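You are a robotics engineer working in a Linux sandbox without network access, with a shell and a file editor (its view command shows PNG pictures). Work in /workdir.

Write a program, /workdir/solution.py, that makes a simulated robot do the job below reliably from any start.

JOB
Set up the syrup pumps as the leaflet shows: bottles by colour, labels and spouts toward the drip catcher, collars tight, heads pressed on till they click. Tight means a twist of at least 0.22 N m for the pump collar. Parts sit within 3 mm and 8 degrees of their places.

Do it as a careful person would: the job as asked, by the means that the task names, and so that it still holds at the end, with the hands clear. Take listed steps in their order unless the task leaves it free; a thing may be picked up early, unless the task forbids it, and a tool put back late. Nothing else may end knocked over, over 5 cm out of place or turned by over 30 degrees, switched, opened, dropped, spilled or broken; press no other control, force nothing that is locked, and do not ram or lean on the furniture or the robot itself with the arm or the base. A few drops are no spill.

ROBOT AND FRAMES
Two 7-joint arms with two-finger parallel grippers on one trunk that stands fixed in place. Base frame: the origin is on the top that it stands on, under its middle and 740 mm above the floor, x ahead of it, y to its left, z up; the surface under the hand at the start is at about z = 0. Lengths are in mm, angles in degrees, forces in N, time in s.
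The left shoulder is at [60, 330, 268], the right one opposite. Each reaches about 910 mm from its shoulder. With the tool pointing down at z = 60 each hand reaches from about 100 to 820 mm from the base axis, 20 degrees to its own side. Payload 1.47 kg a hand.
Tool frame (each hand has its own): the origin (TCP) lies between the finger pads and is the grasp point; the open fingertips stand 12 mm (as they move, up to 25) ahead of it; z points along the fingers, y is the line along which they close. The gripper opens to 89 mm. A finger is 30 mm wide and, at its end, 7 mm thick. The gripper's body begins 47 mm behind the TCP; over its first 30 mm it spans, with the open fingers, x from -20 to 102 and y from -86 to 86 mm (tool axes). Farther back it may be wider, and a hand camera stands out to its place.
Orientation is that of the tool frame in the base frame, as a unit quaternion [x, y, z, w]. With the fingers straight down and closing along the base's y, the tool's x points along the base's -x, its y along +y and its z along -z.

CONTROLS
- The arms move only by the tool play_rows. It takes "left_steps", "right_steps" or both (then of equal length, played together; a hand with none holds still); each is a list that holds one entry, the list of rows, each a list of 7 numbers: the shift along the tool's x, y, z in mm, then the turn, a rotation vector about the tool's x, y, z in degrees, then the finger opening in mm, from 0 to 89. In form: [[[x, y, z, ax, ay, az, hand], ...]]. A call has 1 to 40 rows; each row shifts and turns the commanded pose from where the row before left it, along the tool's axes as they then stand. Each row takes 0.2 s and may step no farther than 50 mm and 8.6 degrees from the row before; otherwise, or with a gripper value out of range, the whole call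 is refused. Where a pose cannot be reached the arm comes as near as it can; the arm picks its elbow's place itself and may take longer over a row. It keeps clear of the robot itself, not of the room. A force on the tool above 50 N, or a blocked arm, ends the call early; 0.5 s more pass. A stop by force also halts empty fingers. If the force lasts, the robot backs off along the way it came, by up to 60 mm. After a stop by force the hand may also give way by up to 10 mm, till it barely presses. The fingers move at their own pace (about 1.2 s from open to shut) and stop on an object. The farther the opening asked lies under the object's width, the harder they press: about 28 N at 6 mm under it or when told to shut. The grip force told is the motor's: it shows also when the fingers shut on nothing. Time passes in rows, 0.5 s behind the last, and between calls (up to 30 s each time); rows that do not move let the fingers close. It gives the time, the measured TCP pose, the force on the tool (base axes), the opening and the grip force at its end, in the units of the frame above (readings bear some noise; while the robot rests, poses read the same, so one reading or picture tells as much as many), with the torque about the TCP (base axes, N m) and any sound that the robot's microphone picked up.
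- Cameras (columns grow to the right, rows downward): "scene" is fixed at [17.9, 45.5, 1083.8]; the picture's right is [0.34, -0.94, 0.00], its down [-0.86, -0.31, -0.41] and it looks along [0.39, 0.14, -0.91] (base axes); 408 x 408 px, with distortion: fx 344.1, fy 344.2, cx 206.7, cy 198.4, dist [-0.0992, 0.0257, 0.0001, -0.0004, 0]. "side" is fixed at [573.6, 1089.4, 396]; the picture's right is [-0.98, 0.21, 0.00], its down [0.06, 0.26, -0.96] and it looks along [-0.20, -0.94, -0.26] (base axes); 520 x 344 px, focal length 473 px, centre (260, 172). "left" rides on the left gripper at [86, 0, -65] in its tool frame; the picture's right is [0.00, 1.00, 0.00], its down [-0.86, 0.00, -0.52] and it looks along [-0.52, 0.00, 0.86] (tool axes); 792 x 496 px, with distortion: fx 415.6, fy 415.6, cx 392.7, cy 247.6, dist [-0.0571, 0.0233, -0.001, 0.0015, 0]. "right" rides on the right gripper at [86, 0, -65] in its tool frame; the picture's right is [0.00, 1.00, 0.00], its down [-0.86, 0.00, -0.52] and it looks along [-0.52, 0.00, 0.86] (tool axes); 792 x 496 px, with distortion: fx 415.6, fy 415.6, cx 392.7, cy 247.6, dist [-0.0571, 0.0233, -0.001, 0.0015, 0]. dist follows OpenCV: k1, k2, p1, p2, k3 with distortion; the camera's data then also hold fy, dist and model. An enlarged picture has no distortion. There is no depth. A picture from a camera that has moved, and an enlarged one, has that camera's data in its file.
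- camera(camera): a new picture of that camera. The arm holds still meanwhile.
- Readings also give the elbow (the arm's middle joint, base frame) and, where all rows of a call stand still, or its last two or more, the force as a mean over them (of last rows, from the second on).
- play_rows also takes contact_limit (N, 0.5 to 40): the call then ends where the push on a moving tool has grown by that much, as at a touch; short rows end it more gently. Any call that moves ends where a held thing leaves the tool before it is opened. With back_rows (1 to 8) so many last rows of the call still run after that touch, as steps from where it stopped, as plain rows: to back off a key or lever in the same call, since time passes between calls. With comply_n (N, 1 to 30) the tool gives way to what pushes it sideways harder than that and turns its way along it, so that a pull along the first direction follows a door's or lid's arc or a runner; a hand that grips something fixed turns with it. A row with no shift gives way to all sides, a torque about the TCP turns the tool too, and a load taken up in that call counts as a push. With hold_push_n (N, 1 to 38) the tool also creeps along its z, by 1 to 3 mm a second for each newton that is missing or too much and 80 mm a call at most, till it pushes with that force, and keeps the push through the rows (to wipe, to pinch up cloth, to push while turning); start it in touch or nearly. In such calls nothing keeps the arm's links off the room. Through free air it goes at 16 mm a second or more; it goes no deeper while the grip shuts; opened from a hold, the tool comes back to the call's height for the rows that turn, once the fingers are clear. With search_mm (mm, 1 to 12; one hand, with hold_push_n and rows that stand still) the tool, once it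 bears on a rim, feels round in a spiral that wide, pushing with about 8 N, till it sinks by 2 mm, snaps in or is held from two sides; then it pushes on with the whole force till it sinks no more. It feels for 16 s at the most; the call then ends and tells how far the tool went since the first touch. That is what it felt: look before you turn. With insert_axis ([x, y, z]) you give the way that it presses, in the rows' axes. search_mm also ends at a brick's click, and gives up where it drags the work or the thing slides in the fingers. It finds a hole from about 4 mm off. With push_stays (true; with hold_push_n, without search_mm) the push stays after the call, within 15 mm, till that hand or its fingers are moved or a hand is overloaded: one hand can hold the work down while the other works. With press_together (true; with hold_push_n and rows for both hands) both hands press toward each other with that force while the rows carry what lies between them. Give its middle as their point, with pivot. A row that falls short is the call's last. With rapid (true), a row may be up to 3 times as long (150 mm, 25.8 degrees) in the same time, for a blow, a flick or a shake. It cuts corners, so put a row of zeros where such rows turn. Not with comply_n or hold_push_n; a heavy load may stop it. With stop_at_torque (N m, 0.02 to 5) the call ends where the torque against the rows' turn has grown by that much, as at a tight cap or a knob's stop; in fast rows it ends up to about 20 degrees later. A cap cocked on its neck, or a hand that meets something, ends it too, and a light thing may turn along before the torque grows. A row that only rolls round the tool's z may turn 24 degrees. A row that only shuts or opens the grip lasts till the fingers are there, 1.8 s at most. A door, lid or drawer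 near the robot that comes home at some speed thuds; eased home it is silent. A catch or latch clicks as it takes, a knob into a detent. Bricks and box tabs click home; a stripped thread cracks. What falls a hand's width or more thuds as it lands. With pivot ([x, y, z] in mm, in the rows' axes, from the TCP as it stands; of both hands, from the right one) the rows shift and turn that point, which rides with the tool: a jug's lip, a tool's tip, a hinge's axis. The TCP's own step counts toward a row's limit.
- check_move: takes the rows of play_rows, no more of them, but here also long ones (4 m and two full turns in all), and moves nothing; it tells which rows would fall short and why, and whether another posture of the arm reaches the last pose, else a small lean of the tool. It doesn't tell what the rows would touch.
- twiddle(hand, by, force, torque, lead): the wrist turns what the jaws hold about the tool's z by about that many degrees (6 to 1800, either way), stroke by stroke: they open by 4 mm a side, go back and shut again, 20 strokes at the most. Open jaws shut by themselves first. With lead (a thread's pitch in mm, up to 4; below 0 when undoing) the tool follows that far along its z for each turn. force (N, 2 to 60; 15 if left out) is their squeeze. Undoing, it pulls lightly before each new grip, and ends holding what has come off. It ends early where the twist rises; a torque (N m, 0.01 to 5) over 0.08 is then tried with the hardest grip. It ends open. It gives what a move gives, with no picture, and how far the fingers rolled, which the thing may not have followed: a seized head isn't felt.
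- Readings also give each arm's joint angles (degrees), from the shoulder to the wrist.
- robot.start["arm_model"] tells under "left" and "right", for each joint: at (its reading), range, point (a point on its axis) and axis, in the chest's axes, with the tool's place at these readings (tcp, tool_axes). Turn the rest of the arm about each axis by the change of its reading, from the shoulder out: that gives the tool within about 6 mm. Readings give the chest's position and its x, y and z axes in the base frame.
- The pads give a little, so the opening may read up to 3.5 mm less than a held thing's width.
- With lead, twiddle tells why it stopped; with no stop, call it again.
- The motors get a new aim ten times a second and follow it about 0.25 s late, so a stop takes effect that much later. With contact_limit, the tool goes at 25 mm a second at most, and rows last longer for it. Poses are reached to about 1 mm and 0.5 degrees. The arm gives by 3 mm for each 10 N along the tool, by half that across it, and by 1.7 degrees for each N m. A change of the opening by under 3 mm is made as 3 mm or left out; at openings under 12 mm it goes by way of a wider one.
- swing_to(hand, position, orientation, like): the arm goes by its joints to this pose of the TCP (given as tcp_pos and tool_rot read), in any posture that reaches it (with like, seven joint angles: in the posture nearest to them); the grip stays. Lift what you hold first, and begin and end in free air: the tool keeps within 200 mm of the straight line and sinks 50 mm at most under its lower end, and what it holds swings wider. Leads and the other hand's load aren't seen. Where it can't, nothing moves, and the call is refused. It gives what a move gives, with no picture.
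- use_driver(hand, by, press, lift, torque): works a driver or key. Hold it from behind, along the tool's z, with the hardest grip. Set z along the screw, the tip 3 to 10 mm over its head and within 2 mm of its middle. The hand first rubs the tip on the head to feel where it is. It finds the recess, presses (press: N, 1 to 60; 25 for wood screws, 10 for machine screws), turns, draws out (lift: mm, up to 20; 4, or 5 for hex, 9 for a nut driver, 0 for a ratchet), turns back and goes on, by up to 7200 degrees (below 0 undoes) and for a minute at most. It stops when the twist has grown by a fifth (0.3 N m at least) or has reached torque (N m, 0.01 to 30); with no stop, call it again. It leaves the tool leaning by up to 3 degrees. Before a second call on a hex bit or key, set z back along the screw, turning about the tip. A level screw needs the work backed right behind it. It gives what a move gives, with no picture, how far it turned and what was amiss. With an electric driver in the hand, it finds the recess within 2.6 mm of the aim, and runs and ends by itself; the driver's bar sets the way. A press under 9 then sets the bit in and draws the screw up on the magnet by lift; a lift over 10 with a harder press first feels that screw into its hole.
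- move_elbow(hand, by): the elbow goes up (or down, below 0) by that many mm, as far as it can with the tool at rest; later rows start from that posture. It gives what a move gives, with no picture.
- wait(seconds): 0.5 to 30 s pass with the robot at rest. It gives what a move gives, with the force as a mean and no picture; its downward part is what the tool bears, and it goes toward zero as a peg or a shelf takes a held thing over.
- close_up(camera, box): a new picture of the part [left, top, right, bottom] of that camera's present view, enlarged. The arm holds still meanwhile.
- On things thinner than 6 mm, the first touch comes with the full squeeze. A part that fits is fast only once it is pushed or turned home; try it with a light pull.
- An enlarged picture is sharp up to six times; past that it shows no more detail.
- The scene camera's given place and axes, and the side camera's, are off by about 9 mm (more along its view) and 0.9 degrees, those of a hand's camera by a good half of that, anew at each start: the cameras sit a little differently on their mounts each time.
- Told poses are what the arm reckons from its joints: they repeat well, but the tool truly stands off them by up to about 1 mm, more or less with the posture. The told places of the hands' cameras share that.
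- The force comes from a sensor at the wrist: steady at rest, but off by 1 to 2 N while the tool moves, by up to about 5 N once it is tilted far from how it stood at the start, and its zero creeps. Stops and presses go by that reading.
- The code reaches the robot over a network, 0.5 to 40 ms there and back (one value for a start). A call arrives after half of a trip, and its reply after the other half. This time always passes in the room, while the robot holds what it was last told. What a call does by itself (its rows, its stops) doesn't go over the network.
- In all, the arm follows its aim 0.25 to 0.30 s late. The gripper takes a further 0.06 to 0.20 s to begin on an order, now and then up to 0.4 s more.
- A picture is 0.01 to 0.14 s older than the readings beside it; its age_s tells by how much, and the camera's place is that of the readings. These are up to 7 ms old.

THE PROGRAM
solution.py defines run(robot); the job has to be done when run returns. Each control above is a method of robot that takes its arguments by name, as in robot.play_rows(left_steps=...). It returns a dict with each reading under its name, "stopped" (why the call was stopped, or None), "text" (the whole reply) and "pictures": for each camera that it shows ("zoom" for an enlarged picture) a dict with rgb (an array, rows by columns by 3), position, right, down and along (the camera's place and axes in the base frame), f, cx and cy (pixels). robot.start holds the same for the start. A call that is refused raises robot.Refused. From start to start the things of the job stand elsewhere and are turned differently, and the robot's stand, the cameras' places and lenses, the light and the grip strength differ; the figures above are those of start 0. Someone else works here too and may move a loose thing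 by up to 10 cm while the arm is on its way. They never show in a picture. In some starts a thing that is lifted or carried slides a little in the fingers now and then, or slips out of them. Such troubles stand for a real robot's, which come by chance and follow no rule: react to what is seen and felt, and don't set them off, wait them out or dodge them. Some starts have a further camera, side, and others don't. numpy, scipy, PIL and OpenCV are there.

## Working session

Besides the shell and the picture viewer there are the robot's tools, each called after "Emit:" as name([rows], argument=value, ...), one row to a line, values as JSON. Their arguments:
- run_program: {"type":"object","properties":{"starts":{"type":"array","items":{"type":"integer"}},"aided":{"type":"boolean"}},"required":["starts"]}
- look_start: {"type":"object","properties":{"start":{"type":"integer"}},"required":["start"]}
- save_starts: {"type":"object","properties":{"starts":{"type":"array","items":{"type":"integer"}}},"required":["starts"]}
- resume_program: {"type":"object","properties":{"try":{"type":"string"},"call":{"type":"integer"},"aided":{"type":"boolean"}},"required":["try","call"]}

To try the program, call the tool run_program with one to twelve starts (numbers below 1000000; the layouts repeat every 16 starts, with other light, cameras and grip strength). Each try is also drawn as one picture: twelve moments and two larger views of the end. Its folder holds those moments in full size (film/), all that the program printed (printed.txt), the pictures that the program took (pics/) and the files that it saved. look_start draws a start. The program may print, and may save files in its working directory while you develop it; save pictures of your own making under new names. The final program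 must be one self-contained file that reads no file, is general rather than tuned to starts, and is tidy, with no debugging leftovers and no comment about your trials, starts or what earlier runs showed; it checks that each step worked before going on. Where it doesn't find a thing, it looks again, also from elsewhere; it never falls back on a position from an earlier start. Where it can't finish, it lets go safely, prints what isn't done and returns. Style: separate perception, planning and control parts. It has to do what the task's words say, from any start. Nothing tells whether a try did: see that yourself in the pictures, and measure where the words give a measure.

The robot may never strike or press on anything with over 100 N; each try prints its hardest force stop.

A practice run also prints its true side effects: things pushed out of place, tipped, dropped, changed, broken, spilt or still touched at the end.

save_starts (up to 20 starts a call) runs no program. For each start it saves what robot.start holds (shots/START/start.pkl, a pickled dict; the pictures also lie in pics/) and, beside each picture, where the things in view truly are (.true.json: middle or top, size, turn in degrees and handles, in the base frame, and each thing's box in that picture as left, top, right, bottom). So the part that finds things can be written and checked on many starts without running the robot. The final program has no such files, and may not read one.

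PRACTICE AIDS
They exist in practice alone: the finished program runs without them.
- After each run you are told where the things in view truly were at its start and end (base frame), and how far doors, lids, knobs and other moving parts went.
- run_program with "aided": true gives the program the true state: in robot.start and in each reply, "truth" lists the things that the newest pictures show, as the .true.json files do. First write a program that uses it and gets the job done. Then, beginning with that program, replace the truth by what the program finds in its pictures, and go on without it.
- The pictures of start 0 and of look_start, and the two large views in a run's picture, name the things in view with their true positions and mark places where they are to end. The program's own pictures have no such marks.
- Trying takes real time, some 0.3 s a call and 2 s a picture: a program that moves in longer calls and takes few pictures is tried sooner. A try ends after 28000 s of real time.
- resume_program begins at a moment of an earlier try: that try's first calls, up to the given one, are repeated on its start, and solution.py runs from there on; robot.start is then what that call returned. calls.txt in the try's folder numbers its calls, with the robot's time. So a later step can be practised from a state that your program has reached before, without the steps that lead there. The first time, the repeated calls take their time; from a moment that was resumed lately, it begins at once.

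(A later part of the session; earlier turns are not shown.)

```bash
cd /workdir; cat src/f_control.py src/g_job.py
```

```text
# =============================================================================
# Control: one hand with its camera
# =============================================================================

class Setback(Exception):
    """A step did not come off."""


class Hand:
    """Moves one arm. Rows add to the commanded pose, so that pose is kept here as the aim."""

    def __init__(self, robot, side):
        self.robot, self.side, self.mount = robot, side, Mount()
        self._read(robot.start)
        self.aim, self.asked = self.pose, float(np.clip(self.opening, 0, 89))
        picture = robot.start["pictures"][side]
        self.camera, self.lens = inverse(self.pose) @ camera_pose(picture), picture

    def _reading(self, name):
        return np.array(self.reply[f"{self.side}_{name}"], float)

    def _read(self, reply):
        self.reply, self.pose = reply, np.eye(4)
        self.pose[:3, :3] = Rotation.from_quat(self._reading("tool_rot")).as_matrix()
        self.pose[:3, 3] = self._reading("tcp_pos")

    def _order(self, control, **arguments):
        try:
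            self._read(control(**arguments))
        except self.robot.Refused as refusal:
            raise Setback(f"the {self.side} arm refused an order") from refusal

    @property
    def opening(self):
        return float(self._reading("opening"))

    @property
    def force(self):
        return self._reading("ft_force")

    def _rows(self, poses, start):
        return [[*map(float, untwist(inverse(first) @ second)), self.asked]
                for first, second in itertools.pairwise([start, *poses])]

    def _play(self, rows, **options):
        self._order(self.robot.play_rows, **{f"{self.side}_steps": [rows]}, **options)
        LOG(self, rows, options)
        return self.reply["stopped"]

    @property
    def fell_short(self):
        return any("out of reach" in key for key in self.reply)

    @property
    def heard(self):
        return str(self.reply.get("heard") or "")

    @property
    def grips(self):
        return self._reading("gripper_force") > 4 and self.opening > 3

    @property
    def contorted(self):
        """Whether the arm has drifted far from the plain posture in which the plans take it to be."""
        joints = self._reading("joint angles")
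        return abs(joints[2]) > 50 or abs(180 + joints[6] * SENSES[self.side] - roll_of(self.side, self.pose)) > 60

    def can_follow(self, *legs):
        """Asks the robot whether the arm gets through these lists of poses, one after the other."""
        for stride in itertools.count(1):
            poses = [pose for leg in legs for pose in leg[(len(leg) - 1) % stride::stride]]
            if len(poses) <= 40:
                break
        try:
            reply = self.robot.check_move(**{f"{self.side}_steps": [self._rows(poses, self.aim)]})
        except self.robot.Refused as refusal:
            NOTE("check refused", refusal)
            return False
        CHECKED(self, reply, poses)
        return "every row is in reach" in reply["text"]

    def follow(self, poses, **options):
        """Goes through the poses, one to a row, and rests. Returns why it was stopped, or None."""
        poses = list(poses) + ([] if options else [poses[-1]])
        for first in range(0, len(poses), 40):
            part = poses[first:first + 40]
            stopped = self._play(self._rows(part, self.aim), **options)
            if stopped or self.fell_short or "hold_push_n" in options:
                self.aim = self.pose
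                return stopped or ("out of reach" if self.fell_short else None)
            self.aim = part[-1]
        if not options and length(self.force) < 8:
            self.aim = self.aim @ twist(*0.3 * untwist(inverse(self.aim) @ self.pose))
        return None

    def go(self, poses):
        """Goes through the poses in free air."""
        if stopped := self.follow(poses):
            raise Setback(f"the {self.side} arm was stopped ({stopped.split(';')[0]})")

    def move(self, goal, pace=ROW_SHIFT):
        self.go(line(self.aim, goal, pace))

    def rise(self, z, pace=15.0):
        """Goes straight up toward the height, as far as the arm gets."""
        if (by := highest(self.side, self.aim, z) - self.aim[2, 3]) > 1:
            self.follow(line(self.aim, raised(self.aim, by), pace))

    def feel(self, goal, limit, pace=4.0):
        """Goes straight toward the goal till the push has grown by the limit; tells whether it did."""
        stopped = self.follow(line(self.aim, goal, pace), contact_limit=limit)
        if stopped and "force" not in stopped:
            raise Setback(f"the {self.side} arm was stopped ({stopped.split(';')[0]})")
        return bool(stopped)

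    def press(self, force, rows, shift=(0.0, 0.0), **options):
        """Pushes straight down with the force, and meanwhile shifts by so much in the level."""
        poses = [twist(*np.multiply(shift, min(1.0, (row + 1) / max(rows - 2, 1)))) @ self.aim for row in range(rows)]
        self.follow(poses, hold_push_n=force, insert_axis=(-UP @ self.aim[:3, :3]).tolist(), **options)

    def screw(self, by, torque, lead):
        """Turns what lies between the fingers, stroke by stroke. Returns how far, and why it stopped."""
        self._order(self.robot.twiddle, hand=self.side, by=by, force=15, torque=torque, lead=lead)
        LOG(self, [], {})
        self.aim, self.asked = self.pose, self.opening
        return abs(self.reply.get("fingers rolled", 0.0)), self.reply["stopped"] or ""

    def swing(self, goal):
        """Goes by the joints to the goal, into a plain posture with the elbow up."""
        first = -heading(wrist_of(self.side, goal)) * SENSES[self.side]
        last = (roll_of(self.side, goal) - 180) * SENSES[self.side]
        self._order(self.robot.swing_to, hand=self.side, position=goal[:3, 3].tolist(),
                    orientation=Rotation.from_matrix(goal[:3, :3]).as_quat().tolist(),
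                    like=[first, 0.0, 0.0, 100.0, 0.0, 90.0, last])
        LOG(self, [], {"swing": 1})
        self.aim = self.pose

    def set_fingers(self, opening):
        self.asked = float(np.clip(opening, 0, 89))
        self._play([[0.0] * 6 + [self.asked]])

    def view_from(self, tool):
        """What the camera would take in with the tool at this pose; the picture itself is not new."""
        view = View(self.lens, self.mount, [Thing("fingers", Shape(finger_solids(self.opening)), tool)])
        view.told = tool @ self.camera
        return view

    def fingers_in(self, views):
        """The mean of whole views, posed in the tool's frame: the fingers stand out in it, and all else fades."""
        view = View({**self.lens, "rgb": np.mean([view.rgb for view in views], axis=0)}, self.mount)
        view.told = self.camera
        return view

    def look(self, points=None, margin=12.0):
        """A new picture, enlarged around the points if they are given."""
        size = np.array(self.lens["rgb"].shape[1::-1])
        if points is None:
            picture = self.robot.camera(camera=self.side)["pictures"][self.side]
        else:
            view = self.view_from(self.pose)
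            pixels = view.project(points)
            spare = margin * view.focal[0] / length(view.eye - points, axis=1).min()
            low, high = np.clip(pixels.min(0) - spare, 0, size - 40), np.clip(pixels.max(0) + spare, 40, size)
            low, high = np.minimum(low, high - 40), np.maximum(high, low + 40)
            picture = self.robot.close_up(camera=self.side, box=[*map(int, low), *map(int, high)])["pictures"]["zoom"]
        KEEP(self, picture)
        self.pose = camera_pose(picture) @ inverse(self.camera)
        return View(picture, self.mount, self.view_from(self.pose).in_the_way)


# =============================================================================
# Control: looking, taking and carrying
# =============================================================================

ABOVE_ALL = 350.0


class Worker:
    """One arm at work among the things on the bench, while the other stays out of its way."""

    def __init__(self, robot):
        self.hand, self.idle = Hand(robot, "left"), Hand(robot, "right")
        self.bench = Bench()
        self.plan = None        # the one that is being carried out
        self.load = None        # the part in the fingers, posed in the tool's frame

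    @property
    def carried(self):
        return self.load.at(self.hand.pose @ self.load.pose)

    def obstacles(self, *without, side=None):
        return self.bench.things(*without) + robot_in_the_way(side or self.hand.side)

    def try_routes(self, hand, goal):
        """Goes to the goal by a clear route that the arm can follow; tells whether there was one."""
        for poses in itertools.islice(routes(hand.side, hand.aim, goal, hand.asked, self.obstacles(), self.load), 5):
            if hand.can_follow(poses):
                hand.go(poses)
                return True
        NOTE("no route", goal[:3, 3])
        return False

    def straighten(self):
        """Brings the arm back into its plain posture, in free air."""
        hand = self.hand
        goal = home(hand.side, np.clip(roll_of(hand.side, hand.aim), 60, 300))
        if not self.try_routes(hand, goal):
            hand.rise(goal[2, 3])
        if hand.pose[2, 3] > ABOVE_ALL - 10:
            hand.swing(goal)

    def reach(self, goal):
        """Goes to the goal, if need be in another posture; tells whether the arm got there."""
        if self.try_routes(self.hand, goal):
            return True
        if not self.hand.contorted:
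            return False
        self.straighten()
        return self.try_routes(self.hand, goal)

    def travel(self, goal):
        if not self.reach(goal):
            raise Setback(f"the {self.hand.side} arm has no clear way")

    def park(self):
        self.hand.asked = 20.0
        for goal in PARKING[self.hand.side]:
            self.travel(goal)
        self.hand, self.idle = self.idle, self.hand

    def make_room(self):
        """Lifts both hands above all things, and takes the right arm out of the way."""
        for hand in (self.hand, self.idle):
            hand.rise(ABOVE_ALL)
        self.hand, self.idle = self.idle, self.hand
        self.park()

    def use(self, side):
        """Makes this arm the one at work."""
        if side != self.hand.side:
            self.travel(home(self.hand.side))
            self.park()
            for goal in [*PARKING[side][-2::-1], home(side)]:
                self.travel(goal)
        if self.hand.contorted:
            self.straighten()

    def look_at(self, points, azimuth, distance, lean=0.0, margin=15.0):
        """Goes to where the camera sees the points, and returns that view; None if it gets to no such place."""
        hand = self.hand
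        hand.asked = 89.0
        for tool in itertools.islice(vantages(hand.side, hand.camera, points, azimuth, distance, lean,
                                              self.obstacles()), 3):
            if self.reach(tool):
                return hand.look(points, margin)
        return None

    def calibrate(self, fingers):
        """Looks at the caddy from all sides to learn how the camera sits; returns the views."""
        mount, caddy = self.hand.mount, self.bench.caddy
        inward = heading(SHOULDERS[self.hand.side] - caddy.middle)
        top = mapped(caddy.pose, lattice((-130, 0, 130), (-72, 0, 72), [CADDY_TOP + 1]))
        views = [self.look_at(top, inward + turn, distance, lean, 30.0) for turn, distance, lean
                 in ((125, 400, 0), (65, 300, -20), (0, 430, 10), (0, 260, 0), (-65, 420, -20), (-125, 300, 0))]
        views, before = [view for view in views if view], mount.error
        match = calibrate(mount, views, caddy, 4.0, self.bench.things(caddy), fingers)
        NOTE("calibrated", mount.error, match, len(views))
        if not match.good(0.72):
            mount.error = before
            raise Setback("the caddy does not show clearly")
        self.bench.move_station(upright(*match.pose[:2, 3], 0, yaw_of(match.pose)))
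        return views

    def read_tags(self, views):
        """Which colour goes into which pocket; where the tags do not show, the leaflet's order stands."""
        caddy, others = self.bench.caddy, self.bench.things(self.bench.caddy)
        view = self.look_at(mapped(caddy.pose, np.vstack(TAGS) - (0, 1, 0)), yaw_of(caddy.pose) + 90, 280)
        self.bench.colours = pocket_colours(caddy, [view] if view else views, others) or LEAFLET_COLOURS

    def look_at_side(self, bottle, turn):
        """A view of the side that faces -y after this turn of the bottle's frame; the view also corrects that frame."""
        side = bottle.pose @ twist(about_z=turn)
        patches = mapped(side, LABEL_PATCHES.reshape(-1, 3) - (0, 1, 0))
        if view := self.look_at(patches, yaw_of(side) + 90, 230, margin=60.0):
            if (match := self.sight(bottle, (4, 4, 0, 0, 0, 3), view)).good():
                bottle.pose = match.pose
        return view

    def read_label(self, bottle, views=()):
        """Looks at the bottle's sides, as far as the camera gets at them, till it is clear which bears the label."""
        if len(bottle.label_turns) > 1:
            narrow_label(bottle, views, self.bench.things(bottle))
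        for turn in FACES:
            if turn in bottle.label_turns and len(bottle.label_turns) > 1 and (view := self.look_at_side(bottle, turn)):
                narrow_label(bottle, [view], self.bench.things(bottle))

    def close_views(self, feet, size):
        """Views from three sides of what rests over the feet and reaches so far from its middle."""
        centre = feet.mean(0) + UP * min(size / 2, 30)
        inward, extent = heading(SHOULDERS["left"] - centre), np.ptp(feet[:, :2], axis=0).max() / 2 + size
        views = (self.look_at(centre[None], inward + turn, 230 + size, margin=max(extent, 55.0)) for turn in (-95, 0, 95))
        return [view for view in views if view]

    def seek(self, views, near):
        """Looks closely wherever a missing part may have come to rest, till none is missing."""
        bench, searched = self.bench, []
        while bench.missing() and len(searched) < 12:
            fresh = [(feet, sure) for feet, sure in bench.hiding_places(views, near)
                     if all(length(feet.mean(0) - centre) > 12 for centre in searched)]
            for feet, sure in fresh:
                searched.append(feet.mean(0))
                close = self.close_views(feet, max(PARTS[name].radius for name in bench.missing()))
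                far = best_views(views, Thing("spot", COLLAR, upright(*searched[-1])), bench.things(), 3)
                if bench.examine(feet, sure, close if len(close) > 1 else close + far):
                    break
            else:
                return

    def look_over_table(self):
        """Yields ever more views of the table: one round of them, then another from elsewhere."""
        views = []
        self.use("left")
        for poses in SURVEYS:
            self.hand.asked = 89.0
            views += [self.hand.look() for tool in poses if self.reach(tool)]
            if views:
                yield views

    def sort_stock(self, views):
        """Reads the bottles' colours and labels, and notes which parts are in their slots."""
        self.bench.name_bottles(views)
        for bottle in [part for part in self.bench.loose if part.name == "bottle" and part.standing]:
            self.read_label(bottle, views)
        self.bench.note_seated()

    def first_survey(self):
        """Finds all things, and how the camera sits."""
        for views in self.look_over_table():
            self.bench = bench = Bench()
            if bench.find_caddy(views):
                bench.find_fixtures(views)
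                bench.find_standing(views)
                if not bench.missing():
                    break
        if not self.bench.caddy:
            raise Setback("the caddy does not show")
        self.read_tags(views + self.calibrate(self.hand.fingers_in(views)))
        bench.clutter = bench.clutter_in(views)
        self.sort_stock(views)

    def survey_again(self, near):
        """Finds what has moved or fallen, beginning near where something went wrong."""
        bench, found = self.bench, False
        for views in self.look_over_table():
            if found := bench.find_station(views):
                bench.check_loose(views)
                bench.find_fixtures(views)
                self.seek(views, near)
                bench.find_standing(views)
                if not bench.missing():
                    break
        if not found:
            raise Setback("the caddy does not show")
        self.sort_stock(views)

    def sight(self, thing, spread, view=None, within=()):
        """The thing's match from where the hand is, near its expected pose. Within are the things that make it up."""
        view = view or self.hand.look(thing.points, 6 + max(spread[:3]))
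        match = locate(thing, [view], spread, self.bench.things(thing, *within) + ([self.carried] if self.load else []))
        NOTE("sight", thing.name, match, untwist(inverse(thing.pose) @ match.pose))
        return match

    def has_hold(self):
        return self.hand.grips and abs(self.hand.opening - self.plan.hold.width) < 4

    def check_load(self, view=None):
        """Makes sure that the part is still in the fingers, and finds how it sits there."""
        hand, name = self.hand, self.load.name
        if not self.has_hold():
            raise Setback(f"the {name} is not in the fingers")
        if not hand.mount.known:
            return
        view = view or hand.look(self.carried.points, 10)
        pinch = hand.pose @ twist(z=fingertips_ahead(hand.opening) - 6)
        match = fit(self.carried, [view], (2, 0, 0, 0, 0, 0), (0, 0.5, 0.3, 0.3, 0.7, 0.3), axes=pinch)
        NOTE("in hand", name, match, untwist(inverse(pinch) @ match.pose @ inverse(self.carried.pose) @ pinch), TRUE(name, self.carried.middle))
        for sunk in (3, 13, 23):
            if match.good(0.9 if sunk < 10 else 0.7):
                break
            slid = fit(self.carried.at(raised(self.carried.pose, -sunk)), [view], (4, 0, 6, 0, 6, 0),
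                       (0, 0.5, 0, 0.5, 0, 0.5), axes=pinch)
            NOTE("slid" if slid.share > match.share + 0.1 else "no slide", name, slid, untwist(inverse(pinch) @ slid.pose @ inverse(self.carried.pose) @ pinch))
            match = slid if slid.share > match.share + 0.1 else match
        if not match.good(0.35, 10):
            raise Setback(f"the {name} does not sit in the fingers as it should")
        self.load.pose = inverse(hand.pose) @ match.pose

    def take(self, plan):
        """Goes to the plan's part, looks where exactly it is, grips it and lifts it."""
        self.plan, hand, part, hold = plan, self.hand, plan.part, plan.hold
        hand.asked = hold.width + hold.spare
        self.travel(backed_off(part, plan.grasp, APPROACH))
        if hand.mount.known:
            match = self.sight(part, (4.2, 4.2, 0, 0, 0, 0 if part.standing and hold.alike == ANY_TURN else 4))
            if not match.good(0.5):
                raise Setback(f"the {part.name} is not where it was")
            part.pose = match.pose
        hand.move(backed_off(part, plan.grasp, 55))
        if hand.feel(plan.grasp, 6) and length(hand.pose[:3, 3] - plan.grasp[:3, 3]) > 2.5:
            raise Setback(f"the fingers met something beside the {part.name}")
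        hand.set_fingers(hold.width - hold.squeeze)
        if not self.has_hold():
            hand.set_fingers(hold.width + hold.spare)
            raise Setback(f"the fingers did not close on the {part.name}")
        self.load = part.at(inverse(hand.pose) @ part.pose)
        self.load.pose[1, 3] -= mapped(self.load.pose, UP * hold.height)[1]
        self.bench.loose.remove(part)
        hand.move(drawn_out(part, hand.aim), 15)
        self.check_load()

    def holding_at(self, pose):
        """The tool's pose that brings the load to this pose."""
        return pose @ inverse(self.load.pose)

    def let_go(self, place):
        """Opens the fingers a little and draws the hand back. Returns the part, now loose at the place."""
        hand, part = self.hand, self.load.at(place)
        hand.set_fingers(self.plan.hold.width + (5 if part.name == "catcher" else 10))
        self.load = None
        self.bench.loose.append(part)
        hand.move(backed_off(part, hand.aim, RETREAT), 12)
        return part

    def set_down(self, place):
        """Lowers the load toward the place till it touches, and leaves it there. Returns the part."""
        if not self.hand.feel(self.holding_at(raised(place, 6)), 4):
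            self.hand.feel(self.holding_at(raised(place, -4)), 4)
        return self.let_go(place)

    def put_back(self):
        plan = self.plan
        if apart(self.carried.pose, plan.place) < 20:
            self.hand.rise(plan.release[2, 3] + plan.hold.hover)
        self.travel(drawn_out(plan.part, self.holding_at(plan.part.pose)))
        self.set_down(plan.part.pose)

    def put_down_here(self):
        self.set_down(raised(self.carried.pose, -lowest(self.carried)))

    def back_off(self):
        """After a setback: gets rid of what the hand still holds, and lifts it clear."""
        for way_out in (self.put_back, self.put_down_here):
            with contextlib.suppress(Setback):
                if self.load and self.hand.grips:
                    way_out()
        self.load = None
        self.bench.forget_near(self.hand.pose)
        with contextlib.suppress(Setback):
            self.hand.rise(max(self.hand.aim[2, 3] + 130, 260))
```

```bash
cd /workdir; cat src/h_steps.py src/z_debug.py x/t30.py x/ds.py
```

```text
# =============================================================================
# The job
# =============================================================================

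THREAD_PITCH, COLLAR_TORQUE = 3.0, 0.3
PLAIN_COST, DETOUR_COSTS, MISHAP_COST = 24.0, {"left": 8.0, "right": 45.0}, 8.0
MOST_EFFORTS = 7
# Shifts and turns against the catcher's seat, each with the pace at which it is gone to.
CATCHER_WAY = (((-2, 1.5, 18, 8, 1.2), 10), ((-2, 1.5, 8.3, 8, 1.2), 2), ((0.7, 0, 8.3, 8, 1.2), 1),
               ((0.5, 0, 5.5, 8, 0), 1), ((0.3, -1, 5, 8, 0), 1))


class Job(Worker):
    """The leaflet's steps."""

    def __init__(self, robot):
        super().__init__(robot)
        self.fastened = set()       # slots
        self.mishaps = []           # the tool's poses at which something went wrong

    # ---- Choosing what to move, and how

    def direct_plans(self, part, pocket):
        bench = self.bench
        passed = [bench.caddy] if part.name == "catcher" else bench.stack(pocket)
        return plans("left", part, bench.place_of(part.name, pocket), pocket, self.obstacles(side="left"), passed)

    def detours(self, part, pocket):
        """Ways to move a part to an open place, costed together with the way on from there to its slot."""
        spots, found = spare_places(part, self.obstacles()), []
        for rest in rests_for(part):
            standing = part.at(rest).standing
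            headings = turns(0) if standing and hold_for(part).alike == ANY_TURN else turns(*FACES)
            places = [spot @ turn @ rest for spot in spots for turn in headings]
            onward = [min((plan.cost for plan in self.direct_plans(part.at(place), pocket)), default=np.inf)
                      + (0 if standing else PLAIN_COST) for place in places]
            for index in np.argsort(onward)[:3 if part.standing else 6]:
                found += [replace(plan, cost=0.5 * plan.cost + onward[index] + DETOUR_COSTS[side])
                          for side in DETOUR_COSTS if onward[index] < np.inf
                          for plan in plans(side, part, places[index], None, self.obstacles(side=side))[:8]]
        return found

    def first_possible(self, found):
        """The cheapest of the plans that its arm can carry out; that arm is then at work."""
        def cost(plan):
            return plan.cost + MISHAP_COST * sum(apart(mishap, tool) < 40 and np.allclose(mishap[:3, :3], tool[:3, :3], atol=0.3)
                                                 for mishap in self.mishaps for tool in (plan.grasp, plan.release))

        for plan in sorted(found, key=cost)[:60]:
            self.use(plan.side)
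            if (legs := way_of(plan, self.hand.aim, self.obstacles())) and self.hand.can_follow(*legs):
                NOTE("plan", plan.part, plan.side, HELD(plan), plan.pocket, plan.cost)
                return plan
            NOTE("not possible", plan.part, plan.side, HELD(plan), plan.cost, bool(legs))
        return None

    def choose(self, name):
        """The best way to fill a slot with a part of this kind, or else to move one to a better place.

        A part that blocks a slot comes first, then one that has fallen.
        """
        bench = self.bench
        parts = [part for part in bench.loose if part.name == name]
        parts = [part for part in parts if bench.pocket_under(part) is not None][:1] or parts
        for standing, pocket in itertools.product((False, True), bench.open_pockets(name)):
            fitting = [part for part in parts if part.standing == standing and part.colour in ("", bench.colours[pocket])]
            direct = [plan for part in fitting if part.label_turns == (0,)
                      for plan in self.direct_plans(part, pocket)[:24]]
            if plan := self.first_possible([plan for plan in direct if plan.cost < PLAIN_COST]):
                return plan
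            detours = [plan for part in fitting for plan in self.detours(part, pocket)]
            if plan := self.first_possible([plan for plan in direct if plan.cost >= PLAIN_COST] + detours):
                return plan
        raise Setback(f"no {name} is to be seen within reach")

    # ---- Putting a part into its slot

    def aim(self):
        """From one picture of the load and of what it goes onto, the place as the arm must take it.

        All that lies under the place is found as a whole; then, if it shows well, the part that takes the load.
        """
        plan, bench = self.plan, self.bench
        if plan.part.name in ("catcher", "bottle"):
            under, mate = [bench.caddy, *bench.placed.values()], bench.caddy
            spot, margin = mapped(plan.place, self.load.shape.points * (1, 1, 0)), 60
        else:
            under, mate = bench.stack(plan.pocket), bench.stack(plan.pocket)[:2][-1]
            spot, margin = np.vstack([part.points[part.points[:, 2] > 100] for part in under]), 12
        view, whole = self.hand.look(np.vstack([self.carried.points, spot]), margin), joined("station", under)
        self.check_load(view)
        if not (match := self.sight(whole, (3, 3, 0, 0, 0, 1.5), view, under)).good(0.4):
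            raise Setback("the caddy is not where it was")
        change = match.pose @ inverse(whole.pose)
        if (match := self.sight(mate.at(change @ mate.pose), (1, 1, 0, 0, 0, 0), view, [mate])).good(0.65, 35):
            change = match.pose @ inverse(mate.pose)
        return change @ plan.place

    def lower(self, place, limit, deeper=3.0):
        """Lowers the load onto the place till it touches; returns how far above it that was."""
        self.hand.feel(self.holding_at(raised(place, -deeper)), limit, 3.0)
        NOTE("lowered", untwist(inverse(place) @ self.carried.pose), self.hand.force)
        return self.carried.pose[2, 3] - place[2, 3]

    def put_catcher(self, place):
        """The tray's back wall leaves no room for a finger, so the catcher goes in tilted, a corner first."""
        flip = twist(about_z=180 * round(yaw_of(inverse(self.bench.caddy.pose) @ place) / 180))
        for step, pace in CATCHER_WAY:
            self.hand.move(self.holding_at(place @ flip @ twist(*step) @ flip), pace)
        return True

    def put_bottle(self, place):
        self.hand.move(self.holding_at(raised(place, 29)), 6)
        if (above := self.lower(place, 4)) > 12:
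            self.hand.press(8, 12, search_mm=3)
            above = self.lower(place, 4)
        return above < 4

    def put_body(self, place):
        self.hand.move(self.holding_at(raised(place, 118)), 6)
        return self.lower(place, 3) < 3

    def put_collar(self, place):
        self.hand.move(self.holding_at(raised(place, 68)), 6)
        return self.lower(raised(place, UNFASTENED["collar"]), 3, 1.0) < 6.5

    def put_spring(self, place):
        self.hand.move(self.holding_at(raised(place, 49)), 6)
        return self.lower(place, 3) < 4

    def put_head(self, place):
        self.hand.move(self.holding_at(raised(place, 24)), 6)
        if self.lower(place, 3) > 16.5:
            self.hand.press(8, 12, search_mm=3)
            NOTE("searched", untwist(inverse(place) @ self.carried.pose), self.hand.force, self.hand.reply["text"][:300])
        self.hand.press(13, 10)
        NOTE("pressed", untwist(inverse(place) @ self.carried.pose), self.hand.force)
        return self.carried.pose[2, 3] < place[2, 3] + UNFASTENED["head"] + 5

    def put_in(self):
        """Puts the load into the slot under it and lets go. Returns the part."""
        name = self.load.name
        put = {"catcher": self.put_catcher, "bottle": self.put_bottle, "body": self.put_body,
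               "collar": self.put_collar, "spring": self.put_spring, "head": self.put_head}[name]
        for _ in range(3):
            if put(place := self.aim()):
                return self.let_go(raised(place, UNFASTENED.get(name, 0.0)))
            self.hand.move(self.holding_at(raised(place, self.plan.hold.hover)), 10)
        raise Setback(f"the {name} does not go in")

    def see_seated(self, part):
        """Looks how a part sits that was left in the caddy; it counts as placed only if it sits right."""
        match = self.sight(part, (2, 2, 6, 0, 0, 0 if HOLDS[part.name].alike == ANY_TURN else 3))
        NOTE("placed", part.name, TRUE(part.name, part.pose[:, 3]))
        if not match.good(0.45):
            raise Setback(f"the {part.name} is not on its seat")
        part.pose = match.pose
        if part.name == "bottle" and (view := self.look_at_side(part, 0)):
            if shows_label(part.pose, [view], self.bench.things(part)) is False:
                part.label_turns = FACES[1:]
        self.bench.note_seated()

    def nudge(self, catcher):
        """Drags the catcher with the shut fingertips, at the end that is farthest from its place in the tray."""
        place = self.bench.place_of("catcher", 1)
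        place = place @ twist(about_z=180 * round(yaw_of(inverse(place) @ catcher.pose) / 180))
        spot, goal = max(((mapped(catcher.pose, end), mapped(place, end)) for end in lattice((-70, 70), [0], [CATCHER_TOP])),
                         key=lambda pair: length(pair[1][:2] - pair[0][:2]))
        tool = self.stand_over(spot + UP * fingertips_ahead(0), ANY_TURN, 0, 12, [catcher])
        self.hand.set_fingers(0)
        self.hand.feel(raised(tool, -10), 3, 3.0)
        self.hand.press(4, 14, (goal - spot)[:2])
        self.hand.asked = 89.0
        self.hand.move(raised(self.hand.aim, RETREAT), 8)
        catcher.pose = twist(*(goal - spot)) @ catcher.pose
        self.see_seated(catcher)

    def install(self, name):
        """Takes a part to its slot, or to a place from which it gets there better."""
        for part in self.bench.loose:
            if part.name == name == "catcher" and self.bench.pocket_under(part) is not None:
                self.nudge(part)
                return
        plan = self.choose(name)
        self.take(plan)
        self.travel(self.holding_at(raised(plan.place, plan.hold.hover)))
        if plan.pocket is not None:
            self.see_seated(self.put_in())
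            return
        self.check_load()
        if (part := self.set_down(plan.place)).standing and part.label_turns != (0,):
            self.use("left")
            self.read_label(part)

    # ---- Fastening

    def stand_over(self, point, azimuths, stroke, opening, passed):
        """Brings the hand above the point, upright and with room for the stroke; returns its pose at the point."""
        self.use("left")
        hand = self.hand
        hand.asked = opening
        for tool in stances(point, azimuths, stroke, opening, self.obstacles(*passed)):
            there = next(routes(hand.side, hand.aim, raised(tool, 45), opening, self.obstacles()), None)
            if there and hand.can_follow(there, [tool], line(tool, tool @ twist(about_z=-stroke))):
                hand.go(there)
                return tool
        raise Setback("the hand has no room above the caddy")

    def straddle(self, pocket, part, azimuths, stroke):
        """Brings the open fingers down round a placed part."""
        hold = HOLDS[part.name]
        point = part.pose[:3, 3] + UP * (hold.height + 5 + fingertips_ahead(hold.width))
        tool = self.stand_over(point, azimuths, stroke, hold.width + 17, self.bench.stack(pocket))
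        if not (match := self.sight(part, (3, 3, 0, 0, 0, 0))).good(0.45):
            raise Setback(f"the {part.name} is not where it was")
        tool[:2, 3] = match.pose[:2, 3]
        if self.hand.feel(tool, 6):
            raise Setback(f"the fingers met something beside the {part.name}")

    def is_down(self, part):
        """Looks at a placed collar or head, notes its turn and height, and tells whether it is all the way down."""
        seat_z, travel = SEATS_Z[part.name], UNFASTENED[part.name]
        midway = part.at(raised(part.pose, seat_z + travel / 2 - part.pose[2, 3]))
        match = self.sight(midway, (3, 3, travel, 0, 0, 7 if part.name == "head" else 0), within=[part])
        NOTE("fastened", TRUE(part.name, part.pose[:, 3]))
        if not match.good(0.45):
            raise Setback(f"the {part.name} is not where it was")
        down = match.pose[2, 3] < seat_z + 2.5
        part.pose = upright(*part.pose[:2, 3], seat_z if down else match.pose[2, 3], yaw_of(match.pose))
        return down

    def fasten_collar(self, pocket):
        """Screws the collar down till it is tight. One that has jammed on the way is undone again."""
        collar = self.bench.placed["collar", pocket]
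        self.straddle(pocket, collar, ANY_TURN, -100)
        hand = self.hand
        for _ in range(4):
            rolled, stopped = hand.screw(1440, COLLAR_TORQUE, THREAD_PITCH)
            if tight := rolled < 25 and "torque asked" in stopped:
                break
        hand.move(raised(hand.aim, RETREAT), 12)
        if not self.is_down(collar):
            sunk = max(SEATS_Z["collar"] + UNFASTENED["collar"] - collar.pose[2, 3], 0.0)
            self.straddle(pocket, collar, ANY_TURN, 100)
            hand.screw(-360 * sunk / THREAD_PITCH - 180, 1.5 * COLLAR_TORQUE, -THREAD_PITCH)
            hand.set_fingers(HOLDS["collar"].width + 12)
            collar.pose = raised(collar.pose, sunk)
            raise Setback("the collar does not go down")
        if not tight:
            raise Setback("the collar does not come tight")

    def turn_head(self, pocket, within):
        """Turns the head on its stem till the spout points over the catcher."""
        head, hold = self.bench.placed["head", pocket], HOLDS["head"]
        for _ in range(5):
            if abs(astray := wrapped(yaw_of(self.bench.caddy.pose) - yaw_of(head.pose))) < within:
                return
            stroke = np.clip(astray, -95, 95)
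            self.straddle(pocket, head, np.add(hold.turns, yaw_of(head.pose)), stroke)
            hand = self.hand
            hand.set_fingers(hold.width - 4)
            before = hand.pose
            hand.follow(line(hand.aim, hand.aim @ twist(about_z=-stroke), turn=4.0), stop_at_torque=0.15)
            hand.set_fingers(hold.width + 10)
            head.pose = head.pose @ twist(about_z=yaw_of(hand.pose @ inverse(before)))
            hand.move(raised(hand.aim, RETREAT), 12)
            self.is_down(head)
        raise Setback("the spout does not turn toward the catcher")

    def press_home(self, tool):
        """Presses down with the shut fingertips from about this pose, harder step by step, till something clicks."""
        hand = self.hand
        hand.set_fingers(0)
        hand.feel(raised(tool, -6), 4, 3.0)
        for _ in range(24):
            if "snap" in hand.heard or hand.force[2] > 46 or hand.pose[2, 3] < tool[2, 3] - 12:
                break
            astray = tool[:2, 3] - hand.pose[:2, 3]
            hand.follow([twist(*0.7 * astray, -2.5 if hand.force[2] < 20 else -1.3) @ hand.aim])
        hand.move(raised(tool, 8), 4)
        hand.asked = 60.0
        hand.move(raised(tool, 45), 8)

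    def fasten_head(self, pocket):
        """Turns the head right and presses it down till it clicks."""
        head = self.bench.placed["head", pocket]
        self.turn_head(pocket, 3.5)
        top = head.pose[:3, 3] + UP * (HEAD.height + fingertips_ahead(0))
        tool = self.stand_over(top, ANY_TURN, 0, 50, self.bench.stack(pocket))
        if not self.is_down(head):
            self.press_home(tool)
            if not self.is_down(head):
                raise Setback("the head does not click")
        self.turn_head(pocket, 5.5)

    # ---- The order of the work

    def steps_left(self):
        """The steps still to do, in the leaflet's order, each as a verb and a slot."""
        placed = self.bench.placed
        return ([("fasten", slot) for slot in placed if slot[0] in UNFASTENED and slot not in self.fastened]
                + [("put in", slot) for slot in SLOTS if slot not in placed])

    def do(self, verb, slot):
        if verb == "put in":
            self.install(slot[0])
        else:
            (self.fasten_collar if slot[0] == "collar" else self.fasten_head)(slot[1])
            self.fastened.add(slot)

    def work(self, surveyed=False):
        """Goes through the steps. After each setback it takes stock anew; it gives up on a step that keeps failing."""
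        efforts = collections.Counter()
        while self.steps_left() and efforts[progress := len(self.bench.placed) + len(self.fastened)] < MOST_EFFORTS:
            efforts[progress] += 1
            try:
                if self.bench.clutter is None:
                    self.first_survey()
                elif not surveyed:
                    self.survey_again(self.mishaps[-1])
                surveyed = True
                CHECKPOINT(self)
                NOTE("step", self.steps_left()[:1])
                for step in self.steps_left()[:1]:
                    self.do(*step)
            except Setback as setback:
                print(f"Setback: {setback}.")
                NOTE("SETBACK", setback)
                self.mishaps.append(self.hand.pose)
                self.back_off()
                surveyed = False


def run(robot):
    job = Job(robot)
    with contextlib.suppress(Setback):
        job.make_room()
    job.work()
    with contextlib.suppress(Setback):
        job.travel(home(job.hand.side))
    left = [f"{verb} the {name}" + ("" if name == "catcher" else f" of pump {pocket + 1}")
            for verb, (name, pocket) in job.steps_left()]
    print("Not done: " + "; ".join(left) if left else "The pumps are set up.")


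import pickle, time, traceback, copy
np.set_printoptions(precision=2, suppress=True, linewidth=200)
_log = open('log.txt', 'w', buffering=1)
def SAY(*a): print(*a, file=_log)
class Counting:
    "numbers the calls as calls.txt does"
    def __init__(s, robot, n=0): s._r, s.n, s.truth = robot, n, {}
    def __getattr__(s, name):
        a = getattr(s._r, name)
        if name in ('start', 'Refused'): return a
        def call(**kw):
            s.n += 1
            r = a(**kw); s.last = r
            return r
        return call
def LOG(hand, rows, options):
    r = hand.reply
    extra = {k: v for k, v in r.items() if not k.startswith(('left_', 'right_', 'chest', 'text', 'pictures', 'truth', 'time_s', 'left joints', 'right joints', 'stopped in', 'stops so')) and v is not None}
    if 'stopped' in extra: extra['stopped'] = extra['stopped'].split('; the commanded')[0].replace('the force on the tool ', '').replace('stopped in ', '').replace(' (left hand)', '').replace('changed by as much as was asked', 'touch')
    SAY(f" #{hand.robot.n} {r['time_s']:.0f}s {hand.side[0]} {len(rows)}r {options or ''} at {hand.pose[:3,3]} F{hand.force} T{hand._reading('ft_torque')} op {hand.opening}/{r[hand.side+'_gripper_force']} J{[round(a) for a in r[hand.side+'_joint angles']]} {extra or ''}")
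def CHECKED(hand, reply, poses):
    if 'every row is in reach' not in reply['text']:
        import re; m = re.search(r'row (\d+)', reply['text'])
        NOTE('cannot', len(poses), poses[min(int(m[1]), len(poses)) - 1][:3, 3].round() if m else '', reply['text'][:400].replace('\n', ' '))
def KEEP(hand, picture):
    tool = camera_pose(picture) @ inverse(hand.camera)
    p = {k: v for k, v in picture.items() if k != 'rgb'}
    p.update(truth=hand.robot.last.get('truth'), reading=hand.pose, load=_JOB[0].load and (_JOB[0].load.name, _JOB[0].load.pose.copy()))
    p.update(png=cv2.imencode('.png', picture['rgb'])[1], hand=hand.side, tool=tool, mount=hand.mount.error.copy(), opening=hand.opening)
    pickle.dump(p, open(f'v{hand.robot.n:03d}.pkl', 'wb'))
def _txt(a):
    if isinstance(a, Match): return f'[{a.pose[:3,3]} yaw {yaw_of(a.pose):.2f} tilt {tilt_of(a.pose):.1f} share {a.share:.2f} n {a.count}]'
    if isinstance(a, Thing): return f'<{a.name}{a.colour} {a.pose[:3,3].round(0)} {yaw_of(a.pose):.0f}' + ('>' if a.standing else f' tilt {tilt_of(a.pose):.0f} ax {heading(a.pose[:3,2]):.0f}>')
    if isinstance(a, float): return f'{a:.2f}'
    if isinstance(a, (list, tuple)): return '(' + ' '.join(map(_txt, a)) + ')'
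    return str(a)
_ROBOT, _JOB = [None], [None]
def NOTE(*a): SAY(f'  v{_ROBOT[0].n}', *map(_txt, a))
def TRUE(name, near=None):
    T = [(t['centre'], t['yaw'], t['tilt'], t['foot_top_z']) for t in _ROBOT[0].last.get('truth', []) if name in t['name']]
    return T if near is None else sorted(T, key=lambda t: length(np.array(t[0][:2]) - near[:2]))[:1]
SHAPES = dict(caddy=CADDY, catcher=CATCHER, bottle=BOTTLE, body=BODY, collar=COLLAR, spring=SPRING, head=HEAD, rack=RACK, wall=WALL, leaflet=LEAFLET, jar=JAR)
def _plain(o, memo):
    if isinstance(o, Shape):
        for k, v in SHAPES.items():
            if o is v: return ('@shape', k)
    if isinstance(o, Counting): return ('@robot',)
    if isinstance(o, Hold): return ('@hold', o in HOLDS.values(), [k for k, v in [*HOLDS.items(), *FALLEN_HOLDS.items()] if v is o][0])
    if isinstance(o, (list, tuple)): return type(o)(_plain(x, memo) for x in o)
    if isinstance(o, dict): return {k: _plain(v, memo) for k, v in o.items() if k not in ('pictures', 'truth', 'text', 'rgb')}
    if globals().get(type(o).__name__) is type(o) and hasattr(o, '__dict__'):
        if id(o) in memo: return ('@ref', id(o))
        memo.add(id(o)); return ('@obj', type(o).__name__, _plain(o.__dict__, memo), id(o))
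    return o
def _rich(o, memo):
    tag = o[0] if isinstance(o, tuple) and len(o) and isinstance(o[0], str) else ''
    if tag == '@shape': return SHAPES[o[1]]
    if tag == '@robot': return _ROBOT[0]
    if tag == '@hold': return (HOLDS if o[1] else FALLEN_HOLDS)[o[2]]
    if tag == '@ref': return memo[o[1]]
    if tag == '@obj':
        x = memo[o[3]] = object.__new__(globals()[o[1]]); x.__dict__.update(_rich(o[2], memo)); return x
    if isinstance(o, (list, tuple)): return type(o)(_rich(x, memo) for x in o)
    if isinstance(o, dict): return {k: _rich(v, memo) for k, v in o.items()}
    return o
def CHECKPOINT(job, *extra):
    n = _ROBOT[0].n
    pickle.dump(_plain(dict(n=n, job=job, extra=extra), set()), open(f'state{n:03d}.pkl', 'wb'))
    SAY('  == checkpoint', n)
def begin(robot):
    _ROBOT[0] = robot = Counting(robot); robot.last = robot.start
    if STATE is None: return Job(robot), None
    st = _rich(pickle.loads(STATE), {}); robot.n = st['n']; job = st['job']
    for h in (job.hand, job.idle): h.lens['rgb'] = np.zeros((496, 792, 3), np.uint8)
    for k, v in Job(robot).__dict__.items() if 'left' in robot.start.get('pictures', {}) and 'right' in robot.start.get('pictures', {}) else (): job.__dict__.setdefault(k, v)
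    return job, st['extra']
def script(job, extra):
    if extra is None: job.make_room()
    job.work(extra is not None)
    job.travel(home(job.hand.side))
def run(robot):
    job, extra = begin(robot); _JOB[0] = job
    try:
        script(job, extra)
        NOTE('END', job.steps_left()[:2], len(job.steps_left()))
    except Exception:
        SAY(traceback.format_exc()); raise
def HELD(plan): return f't{azimuth_and_lean(plan.held)[0]:.0f} l{slant_of(plan.held):.0f} {plan.held[:3,3].round()}' + ('' if plan.part.standing else f' pick s{slant_of(plan.grasp):.0f} r{roll_of(plan.side, plan.grasp):.0f} rel s{slant_of(plan.release):.0f} r{roll_of(plan.side, plan.release):.0f} {plan.place[:3,3].round()}')

LAYOUT_AT = [(282,254),(425,92),(220,241),(444,183),(366,233),(395,207),(383,278),(379,199),(359,340),(287,169),(377,131),(360,251),(412,175),(472,135),(416,182),(457,172)]
def layout_of(job):
    return int(np.argmin(length(np.array(LAYOUT_AT) - job.bench.caddy.pose[:2, 3], axis=1)))
def scatter(job, names, rng):
    b, hand = job.bench, job.hand; blobs = []
    for name, tip in names:
        try:
            r = 90 if name == 'body' else 70 if name == 'bottle' else 40
            spots = lattice(range(100, 650, 20), range(-100, 700, 20), [20])
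            room = np.min([o.distance(spots) for o in job.obstacles()], axis=0) - r
            reach = length(spots[:, :2] - SHOULDERS['left'][:2], axis=1)
            near = length(spots[:, :2] - b.caddy.middle[:2], axis=1)
            worth = np.minimum(room, 15) - 1e3 * ((reach < 230) | (reach > 560)) - 0.03 * near + rng.random(len(spots)) * 4
            spot = spots[np.argmax(worth)]
            found = [p for part in b.loose if part.name == name and part.standing for t in FACES[::1 if name in ('head', 'bottle') else 4]
                     for p in plans('left', part, upright(*spot[:2], 0, t), None, job.obstacles())[:10]]
            plan = job.first_possible(found)
            if not plan: NOTE('no scatter plan', name); continue
            job.take(plan)
            job.travel(job.holding_at(raised(plan.place, 45 + (10 if tip else 0))))
            if tip:
                goal = hand.aim @ twist(about_y=tip)
                if hand.can_follow(line(hand.aim, goal)): hand.move(goal)
            way = direction(heading(hand.aim[:3, 0]))
            poses = [twist(*way * 20 * k) @ hand.aim for k in (-1, -2)]
            hand.go(poses)
            hand.asked = plan.hold.width + 25
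            hand.follow([twist(*way * 25 * k) @ hand.aim for k in (1, 2, 3)])
            job.load = None
            hand.set_fingers(89)
            hand.rise(hand.aim[2, 3] + 130)
            b.astray.add(name)
            blobs.append(Thing('blob', Shape([Lathe([(r, 0), (r, 55 if r > 50 else 35)])]), upright(*spot[:2])))
            b.fixtures.append(blobs[-1])
            NOTE('dropped', name, tip, spot)
        except Setback as e:
            NOTE('scatter SETBACK', name, e); job.back_off()
    b.fixtures = [f for f in b.fixtures if f not in blobs]
def script(job, extra):
    job.make_room(); job.survey()
    k = layout_of(job); NOTE('layout', k)
    if k in (0, 1, 3, 7, 9, 11):
        rng = np.random.default_rng(k)
        scatter(job, [('body', 0), ('bottle', 0), ('head', 0), ('head', 30), ('collar', 0), ('collar', 33), ('spring', 0), ('spring', 30)], rng)
        job.survey()
        CHECKPOINT(job)
        job.hand.asked = 89.
        for tool in SURVEYS[1]:
            if job.reach(tool): job.hand.look()
        NOTE('truth', [(t['name'], t['centre'], t['yaw'], t['tilt']) for t in _ROBOT[0].last.get('truth', [])])
        return
    job.work(True)
    job.travel(home(job.hand.side))
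"dataset of later surveys: case(run,start,lo,hi) -> first views, fan views, close views, truth"
import sys; sys.path.insert(0,'/workdir'); sys.path.insert(0,'/workdir/x')
import dev
from dev import *
from f0 import truths
import re
CASES={'0':(30,0,200,371),'3':(30,3,188,343),'7':(30,7,220,388),'9':(30,9,189,351),'11':(30,11,200,363),'21':(30,21,349,403),'22':(30,22,344,411),
       '25':(29,25,428,480),'16':(26,16,409,470),'30':(30,30,149,204)}
def stock_of(line):
    return [Thing(n,dict(PARTS,leaflet=LEAFLET,wall=WALL,jar=JAR,rack=RACK)[n],upright(*map(float,p.split()),float(y)),c) for n,c,p,y in re.findall(r'<(catcher|bottle|body|collar|spring|head|leaflet|wall|jar|rack)(\w*) \[([^\]]*)\] (-?\d+)',line)]
def case(k):
    r,st,lo,hi=CASES[k]; run=(r,st); d=RUN(run); ns=nums(run); log=open(d+'/log.txt').read().splitlines()
    m=Mount(L(f'{d}/v{[n for n in ns if n>lo][0]:03d}.pkl')['mount'])
    st0=[l for l in log if ' stock ' in l][0]; n0=int(st0.split()[0][1:])
    first=[V(f'{d}/v{n:03d}.pkl',m) for n in ns if n<=n0]
    later=[]
    for n in ns:
        if lo<n<=hi: v=V(f'{d}/v{n:03d}.pkl',m); v.n=n; later.append(v)
    whole=[v for v in later if v.dist.any()]; close=[v for v in later if not v.dist.any()]
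    l=[l for l in log if 'calibrated' in l][0]; a=re.search(r'\[\[([^\]]*)\] yaw (\S+)',l); caddy=Thing('caddy',CADDY,upright(*map(float,a[1].split()[:2]),0,float(a[2])))
    return dict(first=first,whole=whole,close=close,T=truths(run,lo+1,hi),stock=stock_of(st0),caddy=caddy,log=log)
if __name__=='__main__':
    for k in CASES:
        c=case(k); print(k,len(c['first']),len(c['whole']),len(c['close']),len(c['stock']),[(t['name'][5:],t['centre'],t['tilt']) for t in c['T'] if t['tilt']>3])
```

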